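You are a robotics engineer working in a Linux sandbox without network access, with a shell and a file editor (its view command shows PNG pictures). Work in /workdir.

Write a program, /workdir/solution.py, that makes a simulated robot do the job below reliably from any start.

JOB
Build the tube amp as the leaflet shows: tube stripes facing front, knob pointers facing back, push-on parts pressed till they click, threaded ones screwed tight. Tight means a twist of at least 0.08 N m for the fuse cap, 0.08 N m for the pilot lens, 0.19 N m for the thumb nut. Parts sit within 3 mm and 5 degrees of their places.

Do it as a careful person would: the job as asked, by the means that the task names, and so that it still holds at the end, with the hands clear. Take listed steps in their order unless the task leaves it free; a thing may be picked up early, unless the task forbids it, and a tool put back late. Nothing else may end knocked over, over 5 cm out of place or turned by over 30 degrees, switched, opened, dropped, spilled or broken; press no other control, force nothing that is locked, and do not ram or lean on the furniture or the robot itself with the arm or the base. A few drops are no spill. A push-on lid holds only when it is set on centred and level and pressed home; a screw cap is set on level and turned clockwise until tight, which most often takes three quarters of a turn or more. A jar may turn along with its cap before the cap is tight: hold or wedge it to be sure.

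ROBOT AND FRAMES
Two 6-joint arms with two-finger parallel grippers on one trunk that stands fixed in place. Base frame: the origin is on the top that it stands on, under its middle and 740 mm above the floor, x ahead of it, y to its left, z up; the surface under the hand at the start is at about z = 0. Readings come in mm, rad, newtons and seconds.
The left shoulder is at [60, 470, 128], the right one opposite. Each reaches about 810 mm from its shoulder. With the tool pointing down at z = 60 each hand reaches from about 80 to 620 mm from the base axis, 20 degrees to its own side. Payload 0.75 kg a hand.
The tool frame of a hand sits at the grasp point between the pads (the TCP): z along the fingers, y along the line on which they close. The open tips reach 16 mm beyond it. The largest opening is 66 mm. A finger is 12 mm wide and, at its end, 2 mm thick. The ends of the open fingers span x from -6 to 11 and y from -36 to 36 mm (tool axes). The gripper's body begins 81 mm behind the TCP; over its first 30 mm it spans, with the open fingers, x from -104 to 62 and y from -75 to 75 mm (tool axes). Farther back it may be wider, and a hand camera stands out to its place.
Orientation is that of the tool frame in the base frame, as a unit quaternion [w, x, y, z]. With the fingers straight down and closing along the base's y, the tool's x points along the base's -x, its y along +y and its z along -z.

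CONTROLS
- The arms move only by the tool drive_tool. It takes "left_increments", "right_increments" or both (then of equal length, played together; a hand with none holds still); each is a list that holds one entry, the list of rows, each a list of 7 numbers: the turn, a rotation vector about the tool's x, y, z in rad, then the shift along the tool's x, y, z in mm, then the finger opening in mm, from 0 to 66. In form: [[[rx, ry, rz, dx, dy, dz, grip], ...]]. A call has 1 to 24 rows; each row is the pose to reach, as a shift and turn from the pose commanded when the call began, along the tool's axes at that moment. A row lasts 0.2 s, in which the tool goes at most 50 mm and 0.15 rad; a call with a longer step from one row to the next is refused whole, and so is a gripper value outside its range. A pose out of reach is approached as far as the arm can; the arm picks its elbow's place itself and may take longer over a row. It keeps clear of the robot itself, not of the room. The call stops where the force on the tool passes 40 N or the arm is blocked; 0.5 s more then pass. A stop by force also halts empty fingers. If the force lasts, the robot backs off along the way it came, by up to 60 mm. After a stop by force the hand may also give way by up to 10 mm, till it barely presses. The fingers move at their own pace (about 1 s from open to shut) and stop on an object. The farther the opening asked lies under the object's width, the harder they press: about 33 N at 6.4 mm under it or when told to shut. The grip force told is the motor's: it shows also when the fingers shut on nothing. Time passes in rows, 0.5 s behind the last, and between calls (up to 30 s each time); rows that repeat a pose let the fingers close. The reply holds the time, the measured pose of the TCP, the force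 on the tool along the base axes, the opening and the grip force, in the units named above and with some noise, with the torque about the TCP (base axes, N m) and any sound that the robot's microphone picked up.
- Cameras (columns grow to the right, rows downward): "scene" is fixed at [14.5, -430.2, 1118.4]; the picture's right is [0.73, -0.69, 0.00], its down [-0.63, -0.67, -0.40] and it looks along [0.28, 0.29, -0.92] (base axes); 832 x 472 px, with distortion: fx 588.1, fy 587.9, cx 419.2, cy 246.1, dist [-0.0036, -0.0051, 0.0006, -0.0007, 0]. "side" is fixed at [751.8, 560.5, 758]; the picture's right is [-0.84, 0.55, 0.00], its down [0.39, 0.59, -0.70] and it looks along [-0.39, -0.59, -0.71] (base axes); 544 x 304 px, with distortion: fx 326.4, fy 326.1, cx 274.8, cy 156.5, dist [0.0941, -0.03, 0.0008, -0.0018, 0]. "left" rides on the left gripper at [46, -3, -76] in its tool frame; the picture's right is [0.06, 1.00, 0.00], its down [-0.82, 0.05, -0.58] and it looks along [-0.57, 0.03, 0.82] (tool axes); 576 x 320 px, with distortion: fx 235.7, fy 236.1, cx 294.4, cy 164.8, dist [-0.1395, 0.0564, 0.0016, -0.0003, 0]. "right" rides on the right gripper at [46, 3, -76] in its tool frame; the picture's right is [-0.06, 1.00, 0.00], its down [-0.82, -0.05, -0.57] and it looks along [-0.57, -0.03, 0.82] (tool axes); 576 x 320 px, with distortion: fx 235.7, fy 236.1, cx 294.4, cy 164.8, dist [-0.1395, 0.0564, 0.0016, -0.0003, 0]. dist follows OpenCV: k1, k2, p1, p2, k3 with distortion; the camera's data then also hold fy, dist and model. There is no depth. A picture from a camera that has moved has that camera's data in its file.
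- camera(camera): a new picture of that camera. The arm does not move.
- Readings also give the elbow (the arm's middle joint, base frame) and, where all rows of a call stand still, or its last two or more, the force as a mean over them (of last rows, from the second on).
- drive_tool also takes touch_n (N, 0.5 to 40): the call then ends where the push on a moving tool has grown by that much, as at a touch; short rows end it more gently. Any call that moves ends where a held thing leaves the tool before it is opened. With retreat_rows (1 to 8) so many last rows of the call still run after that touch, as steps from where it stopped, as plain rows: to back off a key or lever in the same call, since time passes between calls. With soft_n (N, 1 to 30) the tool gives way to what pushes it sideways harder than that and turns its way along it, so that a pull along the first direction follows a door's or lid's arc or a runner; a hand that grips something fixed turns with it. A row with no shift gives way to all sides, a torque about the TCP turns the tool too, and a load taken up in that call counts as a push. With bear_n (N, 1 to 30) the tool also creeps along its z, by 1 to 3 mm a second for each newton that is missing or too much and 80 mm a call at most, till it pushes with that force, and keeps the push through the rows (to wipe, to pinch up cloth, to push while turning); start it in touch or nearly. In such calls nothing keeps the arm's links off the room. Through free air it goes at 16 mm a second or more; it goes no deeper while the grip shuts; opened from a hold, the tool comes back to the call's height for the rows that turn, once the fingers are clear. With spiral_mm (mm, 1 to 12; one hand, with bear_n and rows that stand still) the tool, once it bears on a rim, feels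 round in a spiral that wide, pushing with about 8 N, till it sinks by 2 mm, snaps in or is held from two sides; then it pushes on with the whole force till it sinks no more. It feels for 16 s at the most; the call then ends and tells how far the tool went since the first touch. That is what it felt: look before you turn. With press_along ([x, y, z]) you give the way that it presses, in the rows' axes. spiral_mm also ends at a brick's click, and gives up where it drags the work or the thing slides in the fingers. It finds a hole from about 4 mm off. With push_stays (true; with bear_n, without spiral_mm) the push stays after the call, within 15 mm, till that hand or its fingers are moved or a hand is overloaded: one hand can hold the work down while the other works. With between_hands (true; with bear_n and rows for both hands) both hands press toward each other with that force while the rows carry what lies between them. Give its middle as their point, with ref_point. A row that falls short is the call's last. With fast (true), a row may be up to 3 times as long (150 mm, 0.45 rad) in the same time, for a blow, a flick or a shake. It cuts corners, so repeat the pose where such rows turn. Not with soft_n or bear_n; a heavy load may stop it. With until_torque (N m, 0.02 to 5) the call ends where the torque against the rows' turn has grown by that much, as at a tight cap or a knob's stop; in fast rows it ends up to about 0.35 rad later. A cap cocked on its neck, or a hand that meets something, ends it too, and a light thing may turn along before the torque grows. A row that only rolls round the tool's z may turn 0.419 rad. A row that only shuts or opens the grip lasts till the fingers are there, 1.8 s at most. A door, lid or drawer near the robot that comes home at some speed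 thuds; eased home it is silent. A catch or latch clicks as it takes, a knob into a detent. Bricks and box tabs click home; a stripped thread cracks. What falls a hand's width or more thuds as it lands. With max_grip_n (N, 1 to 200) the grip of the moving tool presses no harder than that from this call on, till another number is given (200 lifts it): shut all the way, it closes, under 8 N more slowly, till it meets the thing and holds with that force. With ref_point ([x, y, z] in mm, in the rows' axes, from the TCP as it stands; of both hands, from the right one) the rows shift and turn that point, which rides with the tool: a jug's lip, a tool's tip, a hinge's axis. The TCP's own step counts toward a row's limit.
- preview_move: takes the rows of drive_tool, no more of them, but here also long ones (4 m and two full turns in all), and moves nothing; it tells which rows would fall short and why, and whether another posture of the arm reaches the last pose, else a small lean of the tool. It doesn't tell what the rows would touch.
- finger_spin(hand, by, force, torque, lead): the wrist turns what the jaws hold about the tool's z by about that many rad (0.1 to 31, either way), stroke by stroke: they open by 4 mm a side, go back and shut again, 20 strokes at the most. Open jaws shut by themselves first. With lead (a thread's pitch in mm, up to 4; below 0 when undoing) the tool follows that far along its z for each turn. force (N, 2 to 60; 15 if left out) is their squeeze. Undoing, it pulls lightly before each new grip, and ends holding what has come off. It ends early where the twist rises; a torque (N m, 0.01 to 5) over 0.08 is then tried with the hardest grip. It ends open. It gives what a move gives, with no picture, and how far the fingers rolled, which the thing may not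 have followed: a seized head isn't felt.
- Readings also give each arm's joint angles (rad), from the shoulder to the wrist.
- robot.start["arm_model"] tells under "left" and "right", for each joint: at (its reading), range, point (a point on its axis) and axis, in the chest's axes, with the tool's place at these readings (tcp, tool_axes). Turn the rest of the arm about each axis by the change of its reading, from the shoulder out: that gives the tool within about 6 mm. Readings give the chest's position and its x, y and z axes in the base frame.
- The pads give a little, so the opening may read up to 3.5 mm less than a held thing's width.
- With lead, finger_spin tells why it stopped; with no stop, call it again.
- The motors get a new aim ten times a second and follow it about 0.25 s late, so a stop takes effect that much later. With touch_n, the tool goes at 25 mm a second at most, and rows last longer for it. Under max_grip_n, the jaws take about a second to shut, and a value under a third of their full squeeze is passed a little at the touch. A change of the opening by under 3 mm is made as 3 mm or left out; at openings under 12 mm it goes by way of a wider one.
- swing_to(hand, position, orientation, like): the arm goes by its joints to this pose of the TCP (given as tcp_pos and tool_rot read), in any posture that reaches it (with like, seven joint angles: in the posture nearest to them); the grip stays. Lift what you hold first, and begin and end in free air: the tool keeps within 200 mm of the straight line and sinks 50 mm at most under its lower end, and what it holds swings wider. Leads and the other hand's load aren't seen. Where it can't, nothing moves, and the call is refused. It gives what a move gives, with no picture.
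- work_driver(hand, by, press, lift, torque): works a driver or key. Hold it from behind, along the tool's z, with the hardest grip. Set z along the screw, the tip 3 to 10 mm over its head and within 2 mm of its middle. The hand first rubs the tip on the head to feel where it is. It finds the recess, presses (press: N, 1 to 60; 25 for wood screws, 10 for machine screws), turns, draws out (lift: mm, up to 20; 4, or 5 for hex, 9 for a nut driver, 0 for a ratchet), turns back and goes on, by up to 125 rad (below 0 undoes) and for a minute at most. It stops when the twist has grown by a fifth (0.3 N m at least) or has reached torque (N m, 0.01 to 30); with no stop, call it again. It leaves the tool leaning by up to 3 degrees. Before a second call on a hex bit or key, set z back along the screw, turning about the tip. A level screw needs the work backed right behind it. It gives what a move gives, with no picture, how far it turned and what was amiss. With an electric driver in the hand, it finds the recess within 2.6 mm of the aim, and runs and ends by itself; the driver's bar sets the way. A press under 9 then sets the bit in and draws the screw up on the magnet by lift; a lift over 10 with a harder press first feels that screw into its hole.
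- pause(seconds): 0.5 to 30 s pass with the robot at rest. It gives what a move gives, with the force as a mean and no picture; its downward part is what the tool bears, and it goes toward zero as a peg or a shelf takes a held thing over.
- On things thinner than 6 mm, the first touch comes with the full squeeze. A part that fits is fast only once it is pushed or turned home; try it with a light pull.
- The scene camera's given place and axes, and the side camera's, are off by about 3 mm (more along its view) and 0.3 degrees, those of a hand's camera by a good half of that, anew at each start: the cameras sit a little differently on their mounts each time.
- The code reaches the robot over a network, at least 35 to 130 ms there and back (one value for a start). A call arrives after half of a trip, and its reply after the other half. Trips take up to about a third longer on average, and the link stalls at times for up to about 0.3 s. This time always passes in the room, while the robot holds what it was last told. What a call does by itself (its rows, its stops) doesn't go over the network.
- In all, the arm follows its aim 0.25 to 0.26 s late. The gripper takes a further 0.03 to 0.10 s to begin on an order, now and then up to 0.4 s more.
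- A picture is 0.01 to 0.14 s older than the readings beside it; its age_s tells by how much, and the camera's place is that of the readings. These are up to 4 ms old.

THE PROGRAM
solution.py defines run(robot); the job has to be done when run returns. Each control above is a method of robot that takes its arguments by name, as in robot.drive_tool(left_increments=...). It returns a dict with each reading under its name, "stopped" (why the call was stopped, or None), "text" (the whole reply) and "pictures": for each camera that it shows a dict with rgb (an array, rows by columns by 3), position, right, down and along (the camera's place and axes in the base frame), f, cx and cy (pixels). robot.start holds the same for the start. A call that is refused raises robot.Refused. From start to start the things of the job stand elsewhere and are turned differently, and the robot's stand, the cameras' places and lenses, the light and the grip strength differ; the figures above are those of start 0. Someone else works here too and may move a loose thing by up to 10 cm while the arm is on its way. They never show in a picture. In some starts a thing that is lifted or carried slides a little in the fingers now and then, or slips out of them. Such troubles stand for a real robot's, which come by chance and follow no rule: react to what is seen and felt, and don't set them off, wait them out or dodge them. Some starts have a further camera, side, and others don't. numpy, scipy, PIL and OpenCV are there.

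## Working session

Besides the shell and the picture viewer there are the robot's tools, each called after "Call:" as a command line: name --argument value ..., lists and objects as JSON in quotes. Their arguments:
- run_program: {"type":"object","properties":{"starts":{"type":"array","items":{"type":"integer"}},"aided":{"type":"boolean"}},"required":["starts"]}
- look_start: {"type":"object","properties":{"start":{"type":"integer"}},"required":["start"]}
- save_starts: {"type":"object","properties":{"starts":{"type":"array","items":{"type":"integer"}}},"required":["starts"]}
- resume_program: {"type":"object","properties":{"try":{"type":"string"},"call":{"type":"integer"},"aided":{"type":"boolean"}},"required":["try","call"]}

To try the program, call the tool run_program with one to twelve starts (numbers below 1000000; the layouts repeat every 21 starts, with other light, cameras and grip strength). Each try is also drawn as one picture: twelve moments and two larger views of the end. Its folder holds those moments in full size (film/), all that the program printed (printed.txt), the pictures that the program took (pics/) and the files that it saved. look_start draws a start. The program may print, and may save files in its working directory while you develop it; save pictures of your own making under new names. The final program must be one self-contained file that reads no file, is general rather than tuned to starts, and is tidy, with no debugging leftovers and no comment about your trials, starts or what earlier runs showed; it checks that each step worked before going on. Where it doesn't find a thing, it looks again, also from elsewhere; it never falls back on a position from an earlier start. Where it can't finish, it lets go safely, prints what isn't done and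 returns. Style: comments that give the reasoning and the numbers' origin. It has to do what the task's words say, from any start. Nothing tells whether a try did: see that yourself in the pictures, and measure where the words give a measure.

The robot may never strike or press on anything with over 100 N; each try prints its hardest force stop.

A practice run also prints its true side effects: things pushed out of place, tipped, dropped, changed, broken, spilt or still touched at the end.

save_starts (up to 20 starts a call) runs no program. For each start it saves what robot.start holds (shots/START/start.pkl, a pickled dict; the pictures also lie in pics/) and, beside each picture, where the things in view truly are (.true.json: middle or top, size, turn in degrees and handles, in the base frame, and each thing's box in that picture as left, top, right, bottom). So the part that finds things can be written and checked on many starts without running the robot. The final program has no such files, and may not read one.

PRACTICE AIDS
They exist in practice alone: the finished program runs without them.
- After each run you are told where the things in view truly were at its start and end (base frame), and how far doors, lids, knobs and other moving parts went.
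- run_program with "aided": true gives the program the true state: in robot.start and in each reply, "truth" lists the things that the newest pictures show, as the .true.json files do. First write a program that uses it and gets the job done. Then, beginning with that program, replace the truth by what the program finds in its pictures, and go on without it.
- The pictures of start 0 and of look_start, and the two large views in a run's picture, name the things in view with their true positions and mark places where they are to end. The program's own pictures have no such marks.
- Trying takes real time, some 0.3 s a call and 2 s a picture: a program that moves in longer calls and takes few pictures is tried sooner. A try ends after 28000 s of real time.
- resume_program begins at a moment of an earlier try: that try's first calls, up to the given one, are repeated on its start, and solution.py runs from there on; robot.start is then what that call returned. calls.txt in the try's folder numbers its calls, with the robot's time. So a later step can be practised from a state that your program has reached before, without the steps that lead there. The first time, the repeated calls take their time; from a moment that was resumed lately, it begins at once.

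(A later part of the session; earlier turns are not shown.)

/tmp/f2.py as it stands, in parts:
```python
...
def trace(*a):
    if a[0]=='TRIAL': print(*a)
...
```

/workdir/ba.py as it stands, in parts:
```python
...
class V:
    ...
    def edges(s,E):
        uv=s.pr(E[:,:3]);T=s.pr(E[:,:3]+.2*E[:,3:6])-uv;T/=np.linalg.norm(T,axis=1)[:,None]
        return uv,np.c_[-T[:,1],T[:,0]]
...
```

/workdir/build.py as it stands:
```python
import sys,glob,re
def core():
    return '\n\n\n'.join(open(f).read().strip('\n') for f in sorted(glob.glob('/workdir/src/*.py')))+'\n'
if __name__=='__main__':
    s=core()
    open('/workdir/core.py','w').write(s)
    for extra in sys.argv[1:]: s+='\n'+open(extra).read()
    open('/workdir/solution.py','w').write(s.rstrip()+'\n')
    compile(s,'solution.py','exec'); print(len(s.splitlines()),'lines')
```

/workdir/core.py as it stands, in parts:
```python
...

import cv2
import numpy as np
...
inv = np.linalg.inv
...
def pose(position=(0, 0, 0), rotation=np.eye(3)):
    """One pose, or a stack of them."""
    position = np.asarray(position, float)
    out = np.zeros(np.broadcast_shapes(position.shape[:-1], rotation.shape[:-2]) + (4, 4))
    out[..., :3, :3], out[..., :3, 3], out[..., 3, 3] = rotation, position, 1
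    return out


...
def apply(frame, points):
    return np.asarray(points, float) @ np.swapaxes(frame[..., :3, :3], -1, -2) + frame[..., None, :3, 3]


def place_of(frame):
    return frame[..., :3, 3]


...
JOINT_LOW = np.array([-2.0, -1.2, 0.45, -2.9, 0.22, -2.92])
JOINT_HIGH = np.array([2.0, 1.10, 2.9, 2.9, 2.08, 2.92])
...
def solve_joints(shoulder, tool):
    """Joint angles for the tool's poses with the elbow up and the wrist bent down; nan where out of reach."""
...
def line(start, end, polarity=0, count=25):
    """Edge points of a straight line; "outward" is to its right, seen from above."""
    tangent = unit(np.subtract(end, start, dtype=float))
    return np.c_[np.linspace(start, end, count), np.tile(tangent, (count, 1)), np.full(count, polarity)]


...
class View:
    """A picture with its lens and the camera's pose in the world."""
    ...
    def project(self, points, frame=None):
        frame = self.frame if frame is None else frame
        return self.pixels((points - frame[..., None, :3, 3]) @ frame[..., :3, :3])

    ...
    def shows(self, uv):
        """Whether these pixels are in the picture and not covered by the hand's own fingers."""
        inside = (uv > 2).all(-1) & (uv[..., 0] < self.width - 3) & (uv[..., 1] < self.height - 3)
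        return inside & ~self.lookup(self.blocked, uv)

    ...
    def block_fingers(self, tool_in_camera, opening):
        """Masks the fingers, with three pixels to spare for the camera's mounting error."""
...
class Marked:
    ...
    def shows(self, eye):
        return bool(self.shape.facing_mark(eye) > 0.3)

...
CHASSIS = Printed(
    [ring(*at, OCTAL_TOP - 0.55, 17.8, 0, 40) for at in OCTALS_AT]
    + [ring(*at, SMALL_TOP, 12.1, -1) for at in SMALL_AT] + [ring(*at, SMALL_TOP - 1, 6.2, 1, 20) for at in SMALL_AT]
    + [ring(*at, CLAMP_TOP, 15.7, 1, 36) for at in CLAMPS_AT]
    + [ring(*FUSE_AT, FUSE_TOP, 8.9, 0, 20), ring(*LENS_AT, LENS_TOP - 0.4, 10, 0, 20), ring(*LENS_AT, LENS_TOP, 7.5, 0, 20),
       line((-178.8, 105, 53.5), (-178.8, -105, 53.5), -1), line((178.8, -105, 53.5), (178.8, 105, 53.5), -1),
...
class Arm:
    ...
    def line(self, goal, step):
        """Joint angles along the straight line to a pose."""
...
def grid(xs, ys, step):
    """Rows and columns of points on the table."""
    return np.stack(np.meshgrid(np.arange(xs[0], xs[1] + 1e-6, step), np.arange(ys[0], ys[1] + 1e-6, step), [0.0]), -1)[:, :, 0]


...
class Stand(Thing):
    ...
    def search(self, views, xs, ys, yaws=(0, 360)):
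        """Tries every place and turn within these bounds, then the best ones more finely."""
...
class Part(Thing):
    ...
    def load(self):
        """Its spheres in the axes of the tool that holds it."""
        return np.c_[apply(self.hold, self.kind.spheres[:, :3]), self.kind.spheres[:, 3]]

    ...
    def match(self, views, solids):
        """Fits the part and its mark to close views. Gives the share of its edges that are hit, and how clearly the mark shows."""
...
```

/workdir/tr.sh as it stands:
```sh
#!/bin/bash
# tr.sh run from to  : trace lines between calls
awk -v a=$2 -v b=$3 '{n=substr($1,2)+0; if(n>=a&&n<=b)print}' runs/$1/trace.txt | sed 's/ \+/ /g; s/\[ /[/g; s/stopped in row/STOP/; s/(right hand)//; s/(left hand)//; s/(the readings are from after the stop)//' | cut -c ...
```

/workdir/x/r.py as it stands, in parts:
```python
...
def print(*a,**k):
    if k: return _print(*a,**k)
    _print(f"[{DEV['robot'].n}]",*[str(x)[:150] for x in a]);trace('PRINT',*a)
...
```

```bash
cd /workdir; python3 build.py; cat > t126.py <<'E'
import re,glob,collections,sys
T=[]
for f in sorted(glob.glob(f'runs/{sys.argv[1]}_*/trace.txt')):
    for l in open(f):
        m=re.match(r'\[(\d+)\] TRIAL (\w) (\d) first (\d) ok (\d) k (\d+) calls (\d+) pop (-?\d+) b \[(.*?)\] end \[(.*?)\] tilt (\d+) (\w+)',l)
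        if m: T.append(dict(run=f.split('/')[1][-3:],at=int(m[1]),S=m[2],n=int(m[3]),first=int(m[4]),ok=int(m[5]),k=int(m[6]),calls=int(m[7]),pop=int(m[8]),b=m[9],end=' '.join(m[10].split()),tilt=m[11],arm=m[12][0]))
print(len(T),'first',sum(t['first'] for t in T),'pop at first',sum(t['pop']<0 and t['k']==0 for t in T))
for S in sorted({t['S'] for t in T}):
    v=[t for t in T if t['S']==S and t['k']>0];print(S,len(v),'ok',sum(t['ok'] and not t['pop'] for t in v),'pop',sum(t['pop']<0 for t in v),'k',sorted((t['k'] if t['ok'] else 99) for t in v))
for t in T:
    if t['pop'] or not t['ok']: print(*t.values())
E
python3 t126.py 047; for r in runs/047_*; do grep -H -E "heard:.*pop" $r/trace.txt | sed 's/ \+/ /g; s/\[ /[/g; s/runs.047_start//; s/.trace.txt//; s/{.bear_n.: 8, .spiral_mm.: /{/; s/, .press_along[^}]*}/}/; s/the \(left\|right\) tool went since the first touch/went/' | cut -c1-130; done
```

```text
2363 lines
100 first 28 pop at first 2
P 22 ok 16 pop 3 k [1, 1, 2, 2, 2, 2, 3, 4, 4, 4, 4, 5, 7, 7, 8, 8, 99, 99, 99, 99, 99, 99]
Q 25 ok 16 pop 1 k [1, 2, 2, 2, 2, 3, 3, 4, 5, 6, 7, 9, 9, 10, 11, 14, 99, 99, 99, 99, 99, 99, 99, 99, 99]
R 24 ok 17 pop 1 k [1, 1, 1, 2, 2, 2, 2, 3, 3, 7, 7, 7, 9, 10, 12, 13, 15, 99, 99, 99, 99, 99, 99, 99]
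222 494 Q 2 0 0 18 28 0 -0.  -0.5 0.6 -1.4 9.1 30 l
222 522 R 3 0 0 18 24 0  1.1 -1.3 1.7 -0.2 9.3 30 l
222 550 Q 4 0 0 18 24 0 0.  0.7 0.4 -0. 9. 30 l
222 792 R 0 0 0 18 24 0  0. -0. -0.3 1.8 9.5 45 l
222 821 Q 1 0 0 18 25 0 0.5 0.2 0.9 0. 9.9 44 l
226 438 Q 0 0 0 8 13 -1 0. 0. -0.9 0.1 9.8 15 r
226 723 R 0 0 0 18 24 0 -0.  0. 0.7 -0.3 9.9 15 r
226 752 Q 1 0 0 18 25 0 -0.8  0.4 -0.8 0. 9.7 15 r
226 784 P 2 0 0 5 28 -1 -0.4 -0.2 -2.2 0.8 9.1 16 r
228 369 P 3 0 0 8 43 0 -0.7 -1.6 -1.6 -0.5 10.2 52 l
228 410 Q 5 0 0 18 26 0 -1.1 -0.5 -1.8 0. 7.8 51 l
228 568 R 2 0 0 10 18 -1 0.5 0.7 2.1 1.2 8.5 45 r
228 619 P 5 0 0 0 6 -1 -0.4  0.5 -0. 1.2 8.3 45 r
229 464 Q 1 1 1 0 7 -1 0.7 0.3 0.9 0.1 4.9 64 l
230 319 Q 1 0 0 18 26 0 0.5 0.9 1.2 -0.1 9.9 60 l
230 496 P 0 0 0 6 29 -1 -0.  0. 0.7 -2.2 10.3 44 l
230 525 R 1 0 0 18 25 0 -0.   0.8 -0. 2.1 9.7 45 l
230 554 Q 2 0 0 18 25 0 0.5 0.2 0.9 1.3 9.5 44 l
230 584 Q 3 0 0 18 26 0 -0.1 -0.5 -0.5 -0.8 9.6 44 l
230 612 R 4 0 0 18 24 0 -0.5  0.4 -0.6 -0.3 9.9 43 l
230 655 P 5 0 0 8 39 0 -0.3  0.2 -2.1 -1. 6.7 43 l
232 365 P 3 0 0 8 43 -1 0.3 0.1 1.9 -1.2 9.2 61 l
232 653 P 1 0 0 8 46 0  0.2 -1.  -0. -2.3 9.4 62 l
236 321 R 2 0 0 18 26 0 -0.4 -0.2 -0.1 -1.2 8.9 16 l
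222:[621] r press_on_top>move_to 6 t1229 p[-57.1 -57.1 144.1] w16.7 F[-0.5 1.3 34.9] Tz0.03/-0.06 heard: pop
226:[438] r bring>exp_set_in 5 t935 p[-59.5 -60.8 106. ] w28.9 F[5.7 10.7 6. ] Tz-0.00/0.05 heard: pop
226:[440] r exp_set_in>move_to 4 t937 p[-59.9 -61.9 110.5] w28.9 F[0. 0.8 -7.3] Tz0.00/-0.07 heard: pop
226:[523] l sink>feel_for_hole 2 {2} t1130 p[-54.5 -57.7 121.9] w28.6 F[0.6 2.8 13. ] Tz-0.06/-0.16 went: [0.7, 1.7, -1.4] | heard
226:[581] l sink>feel_for_hole 2 {1.5} t1255 p[-57. -53.3 113.7] w28.6 F[2.2 -3.8 3.7] Tz0.03/-0.09 went: [-0.7, 0.5, -7.9] | hear
226:[784] r creep>move_to 3 t1598 p[-13.7 -60.6 103.9] w28.9 F[3.5 5.8 8.9] Tz0.01/-0.17 heard: pop
228:[525] r creep>move_to 2 t948 p[-55.4 -60.8 103.5] w29.2 F[1.3 0.4 7.5] Tz-0.03/0.20 heard: pop
228:[568] r bring>exp_set_in 3 t998 p[-54.7 -57.5 103.5] w29.2 F[-3.4 -8.7 3.7] Tz-0.00/0.13 heard: pop
228:[619] r creep>move_to 3 t1061 p[-55.2 -59.7 102.9] w29.2 F[0.3 -0.1 8.5] Tz-0.02/0.13 heard: pop
229:[407] l sink>feel_for_hole 2 {1.5} t810 p[-107. -58.8 100.1] w28.5 F[-1.3 -3.9 0.1] Tz-0.12/0.23 went: [0.2, -0.1, -6.9] | hea
229:[456] l exp_set_in>move_to 4 t906 p[-70.8 -58.3 113.9] w28.5 F[0.2 -17.5 -2.8] Tz-0.04/0.23 heard: pop
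230:[373] l creep>move_to 3 t787 p[-57.3 -57. 125.6] w28.6 F[-0.3 1.4 2.5] Tz-0.05/-0.14 heard: pop
230:[389] l creep>move_to 3 t807 p[-54.5 -56.8 126. ] w28.6 F[-0.6 0.1 3. ] Tz-0.02/-0.24 heard: pop
230:[494] l creep>move_to 3 t972 p[-9. -60.1 125.4] w29.2 F[-3.5 5.4 1.5] Tz-0.15/-0.23 heard: pop
230:[636] l creep>move_to 3 t1176 p[-9.3 -59.6 124.7] w29.2 F[-7.5 9.6 -1.4] Tz-0.10/0.14 heard: pop
230:[673] l sink>feel_for_hole 2 {1.5} t1226 p[-11.6 -60.6 123.6] w29.2 F[0.2 -0.8 1. ] Tz0.02/-0.14 went: [0.1, -1.2, -0.7] | hea
230:[726] l sink>feel_for_hole 2 {1.5} t1342 p[-11.7 -54.1 95. ] w28.6 F[0.4 1.2 2.3] Tz0.04/-0.08 went: [-1.6, 0.7, -8.6] | heard
232:[365] l creep>move_to 3 t712 p[-107.8 -64.7 102.4] w28.5 F[-7. 5.5 5. ] Tz-0.10/-0.26 heard: pop
232:[445] r sink>feel_for_hole 2 {1.5} t884 p[-103.3 -61.5 110.5] w28.5 F[4.7 8.2 6.2] Tz-0.02/-0.06 went: [-2.4, 0.8, -8.1] | hea
234:[436] l creep>move_to 3 t865 p[-61.7 -59.8 109.2] w28.3 F[2.2 -6.8 8.9] Tz0.12/0.06 heard: pop
234:[486] l sink>feel_for_hole 2 {1.5} t978 p[-59.3 -58.4 124.2] w28.6 F[-5.7 6.7 6.2] Tz-0.09/0.18 went: [-0.4, -1.8, -1.2] | hea
236:[475] l creep>move_to 3 t906 p[-54.7 -61.3 120. ] w29.2 F[1.1 -6.8 9.9] Tz0.02/0.00 heard: pop
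236:[529] l sink>feel_for_hole 2 {1.5} t982 p[-54.2 -63.4 110.5] w28.4 F[3.2 -14.3 9.5] Tz0.06/-0.02 went: [2.0, -1.1, -8.9] | hea
236:[618] l sink>feel_for_hole 2 {2} t1153 p[-9.5 -60. 109.1] w28.8 F[-2.1 9.7 -2.6] Tz0.01/-0.10 went: [2.6, -0.3, -0.9] | heard:
```

```bash
cd /workdir && cat > t127.py <<'E'
import re,glob,sys
import numpy as np
import matplotlib;matplotlib.use('Agg');import matplotlib.pyplot as plt
num=lambda s:np.array([float(x) for x in s.split()])
G=[]
for f in sorted(glob.glob(f'runs/{sys.argv[1]}_*/trace.txt')):
    g=None
    for l in open(f):
        m=re.match(r'\[(\d+)\] PLAN shield (left|right) cost ([\d.]+) tilt (\d+)/(\d+) at \[(.*?)\] to seat',l)
        if m: g=dict(name=f"{f.split('/')[1][-3:]}@{m[1]} {m[2][0]} {m[5]} z{num(m[6])[2]:.0f}",pts=[],res='',tr='',set=None);G.append(g)
        if g is None: continue
        m=re.match(r'\[\d+\] +at \[(.*?)\]',l)
        if m: g['pts'].append(num(m[1]))
        if '  look' in l and g['set'] is None: g['tr']+='T' if 'tracked' in l else '-'
        m=re.search(r'TRIAL (\w) \d first (\d) ok (\d) k (\d+) calls \d+ pop (-?\d)',l)
        if m: g['res']+=f"{m[1]}{m[4] if m[3]=='1' else 'x'}{'!' if m[5]!='0' else ''} "
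        m=re.search(r'SET_IN rel\[(.*?)\]',l)
        if m and g['set'] is None: g['set']=num(m[1])
        if 'SET_IN' in l: g=None
G=[g for g in G if g['res']]
fig,ax=plt.subplots(4,6,figsize=(18,12))
for g,a in zip(G,ax.flat):
    p=np.array(g['pts']);p=p[p[:,2]<12]
    st=(p[:,2]>8.2)&(p[:,2]<10.4);inn=p[:,2]<7.5;first=inn&~np.r_[False,inn[:-1]]
    a.plot(*p[st,:2].T,'r.',ms=4);a.plot(*p[inn,:2].T,'c.',ms=4);a.plot(*p[first,:2].T,'go',ms=6)
    if g['set'] is not None: a.plot(*g['set'][:2],'b*',ms=10)
    a.set_xlim(-3.5,3.5);a.set_ylim(-3.5,3.5);a.grid();a.set_title(g['name']+' '+g['tr'][:9]+'\n'+g['res'],fontsize=10)
plt.tight_layout();plt.savefig('v/a.png',dpi=85)
E
python3 t127.py 047
```

```text
Traceback (most recent call last):
  File "/workdir/t127.py", line 3, in <module>
    import matplotlib;matplotlib.use('Agg');import matplotlib.pyplot as plt
    ^^^^^^^^^^^^^^^^^
ModuleNotFoundError: No module named 'matplotlib'
```

View /workdir/v/a.png

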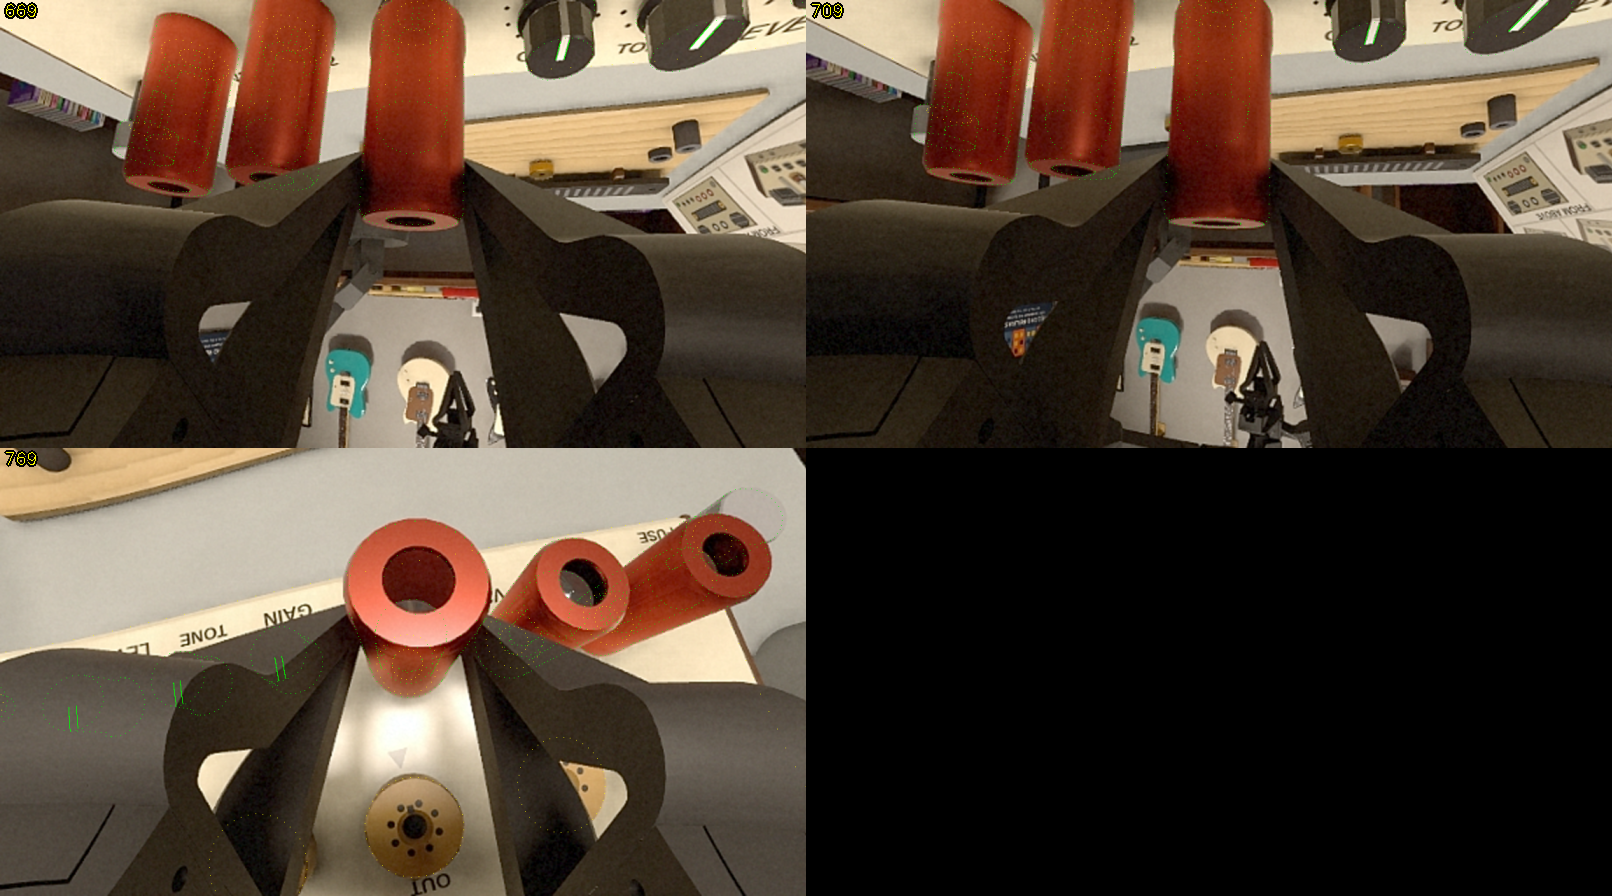

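```bash
cd /workdir && python3 - <<'E'
s=open('t127.py').read()
s=s.replace("import matplotlib;matplotlib.use('Agg');import matplotlib.pyplot as plt","import cv2")
s=s[:s.index('fig,ax')]+'''
im=np.full((4*290,6*260,3),255,np.uint8)
for i,g in enumerate(G[:24]):
    o=np.array([i%6*260+130,i//6*290+165]);P=lambda q:tuple(int(x) for x in o+35*np.array([q[0],-q[1]]))
    for k in range(-3,4): cv2.line(im,P((k,-3.3)),P((k,3.3)),(220,)*3 if k else (150,)*3);cv2.line(im,P((-3.3,k)),P((3.3,k)),(220,)*3 if k else (150,)*3)
    p=np.array(g['pts']);p=p[p[:,2]<12]
    st=(p[:,2]>8.2)&(p[:,2]<10.4);inn=p[:,2]<7.5;first=inn&~np.r_[False,inn[:-1]]
    for sel,c,r in((st,(0,0,255),2),(inn,(255,200,0),2),(first,(0,160,0),4)):
        for q in p[sel]: cv2.circle(im,P(q),r,c,-1)
    if g['set'] is not None: cv2.circle(im,P(g['set']),7,(255,0,0),2)
    for k,t in enumerate((g['name']+' '+g['tr'][:8],g['res'])): cv2.putText(im,t,(int(o[0])-125,int(o[1])-145+16*k),0,.45,(0,0,0),1,cv2.LINE_AA)
cv2.imwrite('v/a.png',im)
'''
open('t127.py','w').write(s)
E
python3 t127.py 047
```

```text
(no output)
```

View /workdir/v/a.png

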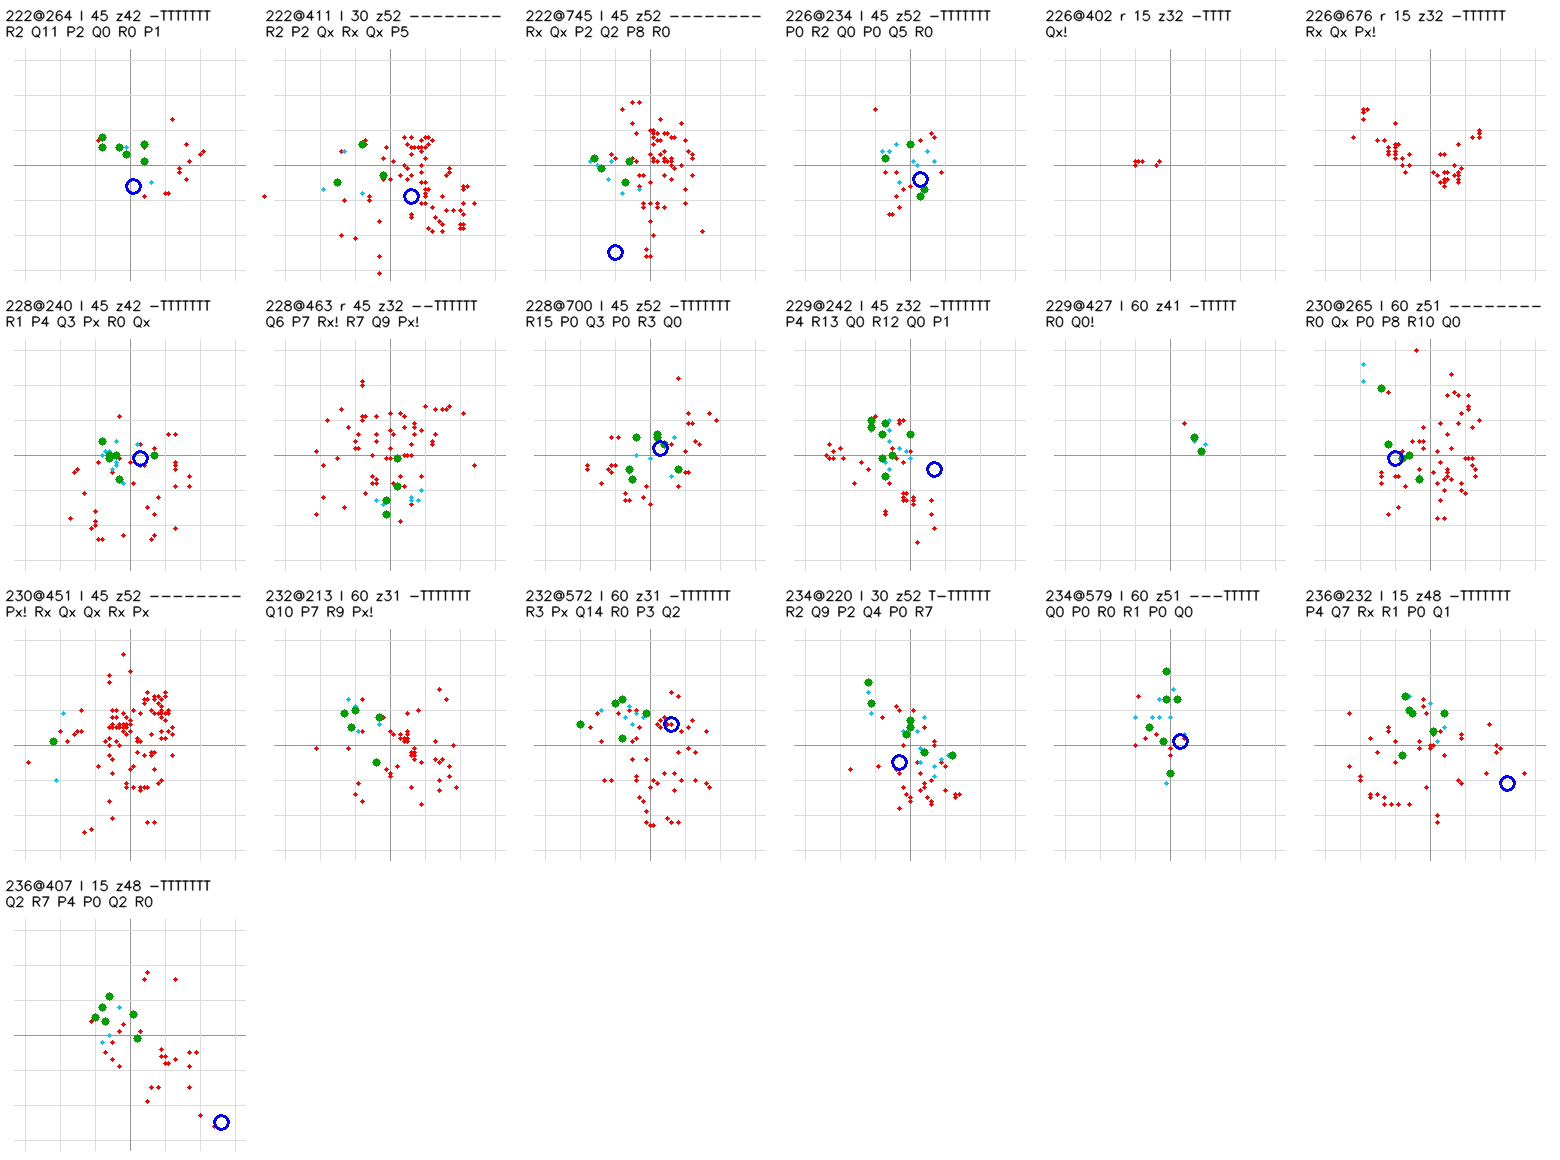

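```bash
cd /workdir && ./tr.sh 047_start222 596 634 200 | grep -v "look\| at \[" | sed 's/{.bear_n.: 8, .spiral_mm.: /{/; s/, .press_along[^}]*}/}/; s/the \(left\|right\) tool went since the first touch/went/' | cut -c1-170
```

```text
[596] l creep>move_to 4 t1169 p[-56. -57.7 130. ] w29.1 F[-0.5 0.7 2. ] Tz-0.04/-0.06 
[597] l creep>move_to 3 t1170 p[-57.2 -57.2 122.7] w29.1 F[-6.2 9.5 -1.1] Tz0.02/0.14 
[598] l creep>move_to 3 t1172 p[-56.4 -57.5 121.9] w29.1 F[1.8 -1.1 5.1] Tz0.01/-0.13 
[599] l creep>move_to 2 t1172 p[-56.2 -58.3 121.7] w29.1 F[6. -5.8 11.3] Tz-0.02/-0.18 
[600] l sink>feel_for_hole 2 {1.5} t1190 p[-56. -58.6 117.3] w29.4 F[7.2 -9. 15.1] Tz-0.04/-0.23 went:
[601] l lower>move_to 2 t1190 p[-56.4 -58. 117.2] w29.4 F[-6.8 9.4 5.6] Tz-0.09/0.21 
[602] l set_in>lower 10 t1193 p[-55.9 -57.9 117. ] w29.4 F[4.4 -4.2 20.6] Tz-0.03/-0.16 
[602] SET_IN rel[0.6 -0.9 4.4] tilt0.5 yaw60
[603] l push_on>press 11 t1196 p[-55.6 -56.5 111.3] w29.1 F[2.6 -3.4 22.5] Tz-0.02/-0.03 
[604] l push_on>press 7 t1198 p[-55.3 -56.1 110.4] w29.1 F[-3.7 5.9 29.1] Tz-0.21/0.08 
[605] l push_on>press 7 t1200 p[-55.3 -55.9 110. ] w29.1 F[-7.6 11.4 30.8] Tz-0.34/0.25 
[606] l push_on>press 4 t1201 p[-55.8 -56.1 110.4] w29.1 F[-2.1 2.5 -0.4] Tz-0.02/0.01 STOP 2 : the force on the tool passed its limit at 45 N 
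[607] l push_on>press 7 t1202 p[-55.8 -56.1 110.4] w29.1 F[-1.5 1.9 -0.4] Tz-0.02/0.02 STOP 6 : the force on the tool passed its limit at 43 N 
[608] l press>relax 1 t1203 p[-55.4 -56.6 111.1] w29.1 F[-4.1 4.6 -4.1] Tz0.03/0.05 
[608] PRESS None rel[1.4 1.2 -1.5] tilt0.5 yaw60
[609] l open_and_rise>set_fingers 1 t1204 p[-54.9 -57.6 111.8] w39.1 F[5.5 -7.3 0.3] Tz0.01/-0.10 
[610] l open_and_rise>move_to 5 t1206 p[-55.2 -58.1 146.1] w39.1 F[1.3 -3.4 -3.7] Tz-0.00/0.13 
[611] SIGHT True 0.92 moved [-0.3 0.9 6.4 1.6 -0.2 8. ] rel[0.6 -0.7 5.1] tilt0.6 yaw60 TRUE-est [2.5 1.5 3.9] tilt 1/1
[611] CHECK_SEATED 5.1 rel[0.6 -0.7 5.1] tilt0.6 yaw60 TRUE-est [2.5 1.5 3.9] tilt 1/1
[611] PLAN_PRESS right tilt 0
[612] l park>travel 20 t1212 p[90. 433. 290.5] w39.1 F[9.5 0.2 3.5] Tz-0.01/0.05 
[613] l park>travel 13 t1215 p[-97.1 583.9 302.6] w39.1 F[6.6 2.9 5.3] Tz0.03/-0.03 
[614] r press_on_top>travel 20 t1220 p[2.9 -222.4 222.2] w16.4 F[-7.2 -6.1 -3.2] Tz0.02/-0.03 
[615] r press_on_top>travel 8 t1222 p[-60.8 -55.4 160.5] w16.4 F[-6.6 -9.5 -3. ] Tz0.01/-0.01 
[616] r press_on_top>move_to 5 t1224 p[-59.2 -57.7 144. ] w17.1 F[2.8 6.1 15.1] Tz0.02/-0.04 
[617] r press_on_top>settle 2 t1225 p[-59.2 -57.6 144. ] w17.1 F[3.4 4.9 18.7] Tz-0.05/0.02 
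[618] r press_on_top>settle 2 t1226 p[-59. -57.7 144. ] w17.1 F[0.2 0.6 21. ] Tz0.03/-0.05 
[619] r press_on_top>settle 2 t1227 p[-59.2 -57.6 144. ] w17.1 F[-1.3 -2.4 21.3] Tz0.03/-0.04 
[620] r press_on_top>settle 2 t1228 p[-59.3 -57.7 144.1] w17.1 F[-7.2 -10.2 16.5] Tz0.04/-0.04 
[621] r press_on_top>move_to 6 t1229 p[-57.1 -57.1 144.1] w16.7 F[-0.5 1.3 34.9] Tz0.03/-0.06 heard: pop
[622] r press_on_top>press 11 t1231 p[-56.3 -56.4 144.1] w16.7 F[3.5 6.3 6.6] Tz-0.01/-0.01 STOP 4 : the force on the tool passed its limit at 43 N 
[623] r press_on_top>press 11 t1234 p[-57.6 -57.2 143.8] w16.7 F[2.6 2.9 37.1] Tz-0.02/0.01 
[624] r press_on_top>press 5 t1234 p[-57.8 -57.2 144. ] w16.7 F[2.5 6.2 6.4] Tz0.00/-0.02 STOP 3 : the force on the tool passed its limit at 41 N 
[625] r press_on_top>press 5 t1236 p[-58.8 -57.6 144. ] w16.7 F[2.6 5.4 6.5] Tz-0.03/0.01 STOP 4 : the force on the tool passed its limit at 49 N 
[626] r press_on_top>press 5 t1237 p[-59.1 -57.6 144. ] w16.7 F[2.5 5.8 6.7] Tz-0.02/0.00 STOP 4 : the force on the tool passed its limit at 54 N 
[627] r press>relax 1 t1238 p[-59. -57.7 144.1] w16.4 F[-0.5 -0.4 -2.8] Tz0.02/-0.03 
[627] PRESS None 
[628] r press_on_top>move_to 3 t1239 p[-58.2 -56.5 160.8] w16.4 F[0.2 0.4 -5.9] Tz0.02/-0.01 
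[629] r press_on_top>set_fingers 1 t1240 p[-58. -56.3 161.6] w38.4 F[1.2 2. -3.5] Tz-0.02/0.03 
[630] SIGHT True 0.87 moved [-0.6 1.3 0.6 2.2 1.8 6.3] rel[1.1 1.1 4.8] tilt1.3 yaw60 TRUE-est [2. -0.9 4.2] tilt 2/1
[630] CHECK_SEATED 4.8 rel[1.1 1.1 4.8] tilt1.3 yaw60 TRUE-est [2. -0.9 4.2] tilt 2/1
[630] FILL TROUBLE the shield has not gone home
[630] PRINT Trouble: the shield has not gone home.
[631] r park>travel 20 t1246 p[-111.1 -501.4 298.2] w38.4 F[7.3 -1.2 4.9] Tz-0.00/0.01 
[632] r park>travel 8 t1248 p[-215.5 -534. 303.9] w38.4 F[5.2 -1.9 4.1] Tz-0.07/0.08 
```

```bash
cd /workdir && sed -n 60,99p src/c_view.py; sed -n 100,135p src/d_shapes.py; cat > t128.py <<'E'
import glob,pickle,collections,json
import numpy as np
from core import *
np.set_printoptions(precision=2,suppress=True,linewidth=200)
S=pickle.load(open('shots/0/start.pkl','rb'));v=View(S['pictures']['left'])
rows=[]
for f in sorted(glob.glob('runs/04[3-7]_*/log.pkl')):
    D=pickle.load(open(f,'rb'));M=D['mot'];logs=D['log'];last=None
    for i,g in enumerate(logs[:-1]):
        if not g['tag'].endswith('lower>check_hold'): continue
        held=[p for p in g['parts'] if p['hold'] is not None][0];C=g['stands'][0][0];F=g['tool']@held['hold'];b=place_of(inv(C)@F)
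        if b[2]<58 or abs(b[0])>140 or abs(b[1])>100 or held['kind']=='shield' and b[2]>85: continue
        mot=[m for m in M if g['call']<m['n']<=logs[i+1]['call']]
        v.block_fingers(inv(g['frame'])@g['tool'],g['width'])
        pts=apply(C,CHASSIS.edges[::8,:3]);sh=v.shows(v.project(pts,g['frame'])).mean()
        uv=v.project(np.array([place_of(F)-8*Z]),g['frame'])[0]
        rows.append(dict(kind=held['kind'],share=sh,tracked=g['tracked'],foot=uv[1],feel=any('feel_for_hole' in m['tag'] for m in mot),retry=any('set_in>relax' in m['tag'] for m in mot),pop=any('pop' in m['text'] for m in mot)))
print(len(CHASSIS.edges))
def tab(key,rs):
    G=collections.defaultdict(list)
    for r in rs: G[key(r)].append(r)
    for k in sorted(G): u=G[k];print('  ',k,len(u),*[f"{n} {np.mean([r[n] for r in u]):.2f}" for n in('tracked','feel','retry','pop')])
for name,rs in(('shield',[r for r in rows if r['kind']=='shield']),('rest',[r for r in rows if r['kind']!='shield'])):
    print(name);tab(lambda r:('share',min(int(r['share']*10),5)),rs);tab(lambda r:('foot',int(np.clip(r['foot']//25,-1,3))),rs);tab(lambda r:('tracked',r['tracked']),rs)
tab(lambda r:r['kind'],rows)
E
python3 t128.py
```

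```text
        self.doubt = spread(0.3, 3)  # of the camera's pose
        self.known_slopes = {}

    @property
    def eye(self):
        return place_of(self.frame)

    def pixels(self, local):
        """Pixels of points given in the camera's axes; far outside the picture if they can't be seen."""
        depth = np.maximum(local[..., 2], 1e-3)
        x, y = local[..., 0] / depth, local[..., 1] / depth
        k1, k2, p1, p2, k3 = self.dist
        r2 = np.minimum(x * x + y * y, 4.0)  # the lens polynomial holds only within the picture
        gain = 1 + r2 * (k1 + r2 * (k2 + r2 * k3))
        bent = np.stack([x * gain + 2 * p1 * x * y + p2 * (r2 + 2 * x * x),
                         y * gain + 2 * p2 * x * y + p1 * (r2 + 2 * y * y)], -1)
        return np.clip(bent * self.focal + self.centre, -5000, 5000)

    def project(self, points, frame=None):
        frame = self.frame if frame is None else frame
        return self.pixels((points - frame[..., None, :3, 3]) @ frame[..., :3, :3])

    def lookup(self, image, uv):
        """The image's values at the nearest pixels."""
        return image[np.clip(np.rint(uv[..., 1]), 0, self.height - 1).astype(int),
                     np.clip(np.rint(uv[..., 0]), 0, self.width - 1).astype(int)]

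    def shows(self, uv):
        """Whether these pixels are in the picture and not covered by the hand's own fingers."""
        inside = (uv > 2).all(-1) & (uv[..., 0] < self.width - 3) & (uv[..., 1] < self.height - 3)
        return inside & ~self.lookup(self.blocked, uv)

    def sees(self, points, solids=(), grow=0.0):
        seen = self.shows(self.project(points))
        for solid in solids:
            seen[seen] = ~solid.hides(points[seen], self.eye, grow)
        return seen

    def block_fingers(self, tool_in_camera, opening):
        """Masks the fingers, with three pixels to spare for the camera's mounting error."""
    return np.vstack([line(a + corner * unit(b - a), b - corner * unit(b - a), polarity, count)
                      for a, b in zip(corners, np.roll(corners, -1, 0))])


# The chassis's frame lies on the table under the middle octal socket; x runs to the right and y to the back.
PLATE = 56.0
FUSE_AT, LENS_AT = (-155.0, -82.0), (157.0, -82.0)
KNOBS_AT = [(x, -72.0) for x in (34.0, 73.0, 112.0)]
SMALL_AT = [(x, -60.0) for x in (-104.0, -58.0, -12.0)]
CLAMPS_AT = [(x, 74.0) for x in (-29.0, 29.0)]
OCTALS_AT = [(x, 0.0) for x in (-58.0, 0.0, 58.0)]
POSTS_AT = [(x, 0.0) for x in (-104.0, 104.0)]
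FUSE_TOP, LENS_TOP, SHAFT_TOP, SMALL_TOP, CLAMP_TOP, OCTAL_TOP = 79.0, 66.0, 70.0, 64.5, 68.0, 71.0
POST_TOP, STUD_TOP = 160.0, 180.0

CHASSIS = Printed(
    [ring(*at, OCTAL_TOP - 0.55, 17.8, 0, 40) for at in OCTALS_AT]
    + [ring(*at, SMALL_TOP, 12.1, -1) for at in SMALL_AT] + [ring(*at, SMALL_TOP - 1, 6.2, 1, 20) for at in SMALL_AT]
    + [ring(*at, CLAMP_TOP, 15.7, 1, 36) for at in CLAMPS_AT]
    + [ring(*FUSE_AT, FUSE_TOP, 8.9, 0, 20), ring(*LENS_AT, LENS_TOP - 0.4, 10, 0, 20), ring(*LENS_AT, LENS_TOP, 7.5, 0, 20),
       line((-178.8, 105, 53.5), (-178.8, -105, 53.5), -1), line((178.8, -105, 53.5), (178.8, 105, 53.5), -1),
       line((170, 110.1, 52), (-170, 110.1, 52), -1, 40), line((-170, -110.1, 52), (170, -110.1, 52), -1, 40)],
    # Printed dots round the knob shafts, and the octal sockets' pin holes but for the two beside the keyway.
    [(x + 16.2 * np.sin(a), y + 16.2 * np.cos(a), PLATE) for x, y in KNOBS_AT for a in rad(np.arange(-135, 136, 27))]
    + [(x + 8.9 * np.cos(a), y + 8.9 * np.sin(a), OCTAL_TOP) for x, y in OCTALS_AT for a in rad(np.arange(-22.5, 203, 45))])
CHASSIS_BODY = box((-184, 184), (-110, 110), (0, PLATE))
CHASSIS_FITTINGS = (
    [box((side * 88, side * 171), (63, 96), (PLATE, PLATE + 62)) for side in (-1, 1)]
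    + [box((side * 99, side * 160), (50, 108), (PLATE, PLATE + 54)) for side in (-1, 1)]
    + [cylinder(*at, (PLATE, POST_TOP), 7) for at in POSTS_AT] + [cylinder(*at, (POST_TOP, STUD_TOP), 3) for at in POSTS_AT]
    + [cylinder(*at, (PLATE, OCTAL_TOP), 18) for at in OCTALS_AT] + [cylinder(*at, (PLATE, SMALL_TOP), 12) for at in SMALL_AT]
    + [cylinder(*at, (PLATE, CLAMP_TOP), 18) for at in CLAMPS_AT] + [cylinder(*at, (PLATE, SHAFT_TOP), 3) for at in KNOBS_AT]
    + [cylinder(*FUSE_AT, (PLATE, FUSE_TOP), 9), cylinder(*LENS_AT, (PLATE, LENS_TOP), 10)])

# Two boards hold the parts: one has rings for the tubes, the other rings for fuse and lens and rests for the guard.
BOARD_TOP = 8.0
526
shield
   ('share', 1) 12 tracked 0.00 feel 0.83 retry 0.58 pop 0.25
   ('share', 2) 10 tracked 0.60 feel 0.50 retry 0.30 pop 0.00
   ('share', 3) 65 tracked 0.51 feel 0.78 retry 0.45 pop 0.25
   ('share', 4) 24 tracked 0.71 feel 0.75 retry 0.58 pop 0.21
   ('share', 5) 79 tracked 0.95 feel 0.63 retry 0.20 pop 0.09
   ('foot', -1) 15 tracked 0.40 feel 0.73 retry 0.47 pop 0.07
   ('foot', 0) 61 tracked 0.56 feel 0.66 retry 0.44 pop 0.25
   ('foot', 1) 56 tracked 0.64 feel 0.75 retry 0.36 pop 0.11
   ('foot', 2) 29 tracked 0.93 feel 0.69 retry 0.38 pop 0.17
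   ('foot', 3) 29 tracked 0.97 feel 0.72 retry 0.14 pop 0.14
   ('tracked', False) 59 tracked 0.00 feel 0.83 retry 0.53 pop 0.24
   ('tracked', True) 131 tracked 1.00 feel 0.65 retry 0.29 pop 0.13
rest
   ('share', 0) 22 tracked 0.45 feel 0.45 retry 0.14 pop 0.00
   ('share', 1) 85 tracked 0.73 feel 0.52 retry 0.18 pop 0.00
   ('share', 2) 67 tracked 0.91 feel 0.37 retry 0.12 pop 0.00
   ('share', 3) 141 tracked 0.94 feel 0.46 retry 0.06 pop 0.01
   ('share', 4) 107 tracked 0.87 feel 0.44 retry 0.06 pop 0.00
   ('share', 5) 110 tracked 0.82 feel 0.47 retry 0.11 pop 0.00
   ('foot', -1) 25 tracked 0.60 feel 0.56 retry 0.24 pop 0.00
   ('foot', 0) 37 tracked 0.92 feel 0.38 retry 0.14 pop 0.03
   ('foot', 1) 49 tracked 0.98 feel 0.31 retry 0.06 pop 0.00
   ('foot', 2) 125 tracked 0.98 feel 0.36 retry 0.02 pop 0.00
   ('foot', 3) 296 tracked 0.77 feel 0.52 retry 0.12 pop 0.00
   ('tracked', False) 84 tracked 0.00 feel 0.62 retry 0.18 pop 0.00
   ('tracked', True) 448 tracked 1.00 feel 0.43 retry 0.08 pop 0.00
   capacitor 82 tracked 0.83 feel 0.45 retry 0.13 pop 0.00
   guard 31 tracked 0.81 feel 0.48 retry 0.00 pop 0.00
   knob 118 tracked 0.97 feel 0.56 retry 0.16 pop 0.00
   power tube 74 tracked 0.96 feel 0.30 retry 0.07 pop 0.01
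   rectifier 32 tracked 1.00 feel 0.12 retry 0.00 pop 0.00
   shield 190 tracked 0.69 feel 0.71 retry 0.36 pop 0.16
   small tube 119 tracked 1.00 feel 0.38 retry 0.02 pop 0.00
   thumb nut 76 tracked 0.24 feel 0.71 retry 0.21 pop 0.00
```

```bash
cd /workdir && ./tr.sh 047_start229 450 460 200 | cut -c1-150; python3 - <<'E'
import pickle,numpy as np
from core import *
np.set_printoptions(precision=3,suppress=True,linewidth=200)
D=pickle.load(open('runs/047_start229/log.pkl','rb'));sh=np.add(D['start']['chest position'],D['start']['arm_model']['left']['point'][1])
for m in D['mot']:
    if 453<=m['n']<=459:
        q=m['r']['left_tool_rot'];T=pose(m['r']['left_tcp_pos'],Rotation.from_quat([*q[1:],q[0]]).as_matrix());print(m['n'],solve_joints(sh,T),m['r']['left_joint angles'],np.array(m['rows'][-1]))
print(JOINT_LOW,JOINT_HIGH)
E
```

```text
[450] l creep>move_to 2 t899 p[-67.7 -57.8 109.3] w28.5 F[0.4 13.3 1.3] Tz-0.03/0.10 
[450] at [0.7 0.5 9.1]
[451] l creep>move_to 3 t900 p[-67.5 -57.5 106.3] w28.5 F[0.7 -6.1 3.7] Tz-0.02/0.27 
[451] at [0.7 0.5 6. ]
[452] l creep>move_to 3 t901 p[-67.5 -57.5 106. ] w28.5 F[2.3 12.5 1.6] Tz-0.03/-0.17 
[452] at [0.7 0.4 5.7]
[453] l creep>move_to 3 t902 p[-67.5 -57.9 104.7] w28.5 F[3.3 11.8 1.2] Tz-0.09/-0.11 
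[453] at [1. 0.3 4.5]
[453] TRIAL R 0 first 1 ok 1 k 0 calls 6 pop 0 b [-0. 0.] end [1. 0.3 4.5] tilt 64 left
[454] l exp_set_in>relax 1 t903 p[-67.5 -57.8 105.2] w28.5 F[2.7 6. -1.1] Tz-0.06/-0.23 
[455] l exp_set_in>move_to 5 t905 p[-67.6 -58.1 108.2] w28.5 F[4.2 -1.8 -7. ] Tz-0.12/-0.18 
[456] l exp_set_in>move_to 4 t906 p[-70.8 -58.3 113.9] w28.5 F[0.2 -17.5 -2.8] Tz-0.04/0.23 heard: pop
[457] look l tracked
[457] SIGHT False 0.00 moved [0. 0. 0. 0. 0. 0.] TRUE-est [-1.9 -0.6 -1.1] tilt 4/0
[458] l creep>move_to 3 t908 p[-68.3 -57.7 113.4] w28.5 F[-0.8 -2.1 1.5] Tz0.00/0.19 
[458] at [-0.2 0.4 13.1]
[459] l creep>move_to 3 t909 p[-67.2 -58.1 115.9] w28.5 F[0.2 15.2 1. ] Tz-0.03/-0.18 
[459] at [1.2 -0.3 15.7]
[460] l creep>move_to 3 t910 p[-67.5 -58.5 114.7] w28.5 F[0.3 -1.5 2.1] Tz-0.02/0.18 
[460] at [0.8 -0.6 14.4]
453 [-1.623  0.775  1.16   1.193  1.296 -1.859] [1.623, 0.775, 0.0, 1.159, -1.192, 1.295, 1.859] [-0.004 -0.001  0.01   2.225 -0.661  0.219  0.   ]
454 [-1.624  0.775  1.16   1.195  1.298 -1.861] [1.623, 0.775, 0.0, 1.157, -1.192, 1.299, 1.857] [ 0.003  0.001 -0.013 -6.202  1.027 -1.658  0.   ]
455 [-1.624  0.776  1.144  1.186  1.31  -1.839] [1.623, 0.775, 0.0, 1.147, -1.185, 1.307, 1.838] [  0.004  -0.003  -0.017 -19.821  -0.27   -8.794   0.   ]
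456 [-1.628  0.756  1.158  1.181  1.3   -1.827] [1.628, 0.757, 0.0, 1.155, -1.18, 1.3, 1.826] [ 0.016  0.005  0.005 -3.126 -0.17  -4.81   0.   ]
458 [-1.623  0.755  1.161  1.182  1.296 -1.844] [1.623, 0.757, 0.0, 1.159, -1.18, 1.299, 1.841] [-0.018 -0.004  0.01  14.917  2.501 13.227  0.   ]
459 [-1.623  0.757  1.155  1.19   1.301 -1.847] [1.623, 0.757, 0.0, 1.154, -1.189, 1.302, 1.845] [-0.003 -0.008 -0.007 -2.078 -1.167  0.188  0.   ]
[-2.   -1.2   0.45 -2.9   0.22 -2.92] [2.   1.1  2.9  2.9  2.08 2.92]
```

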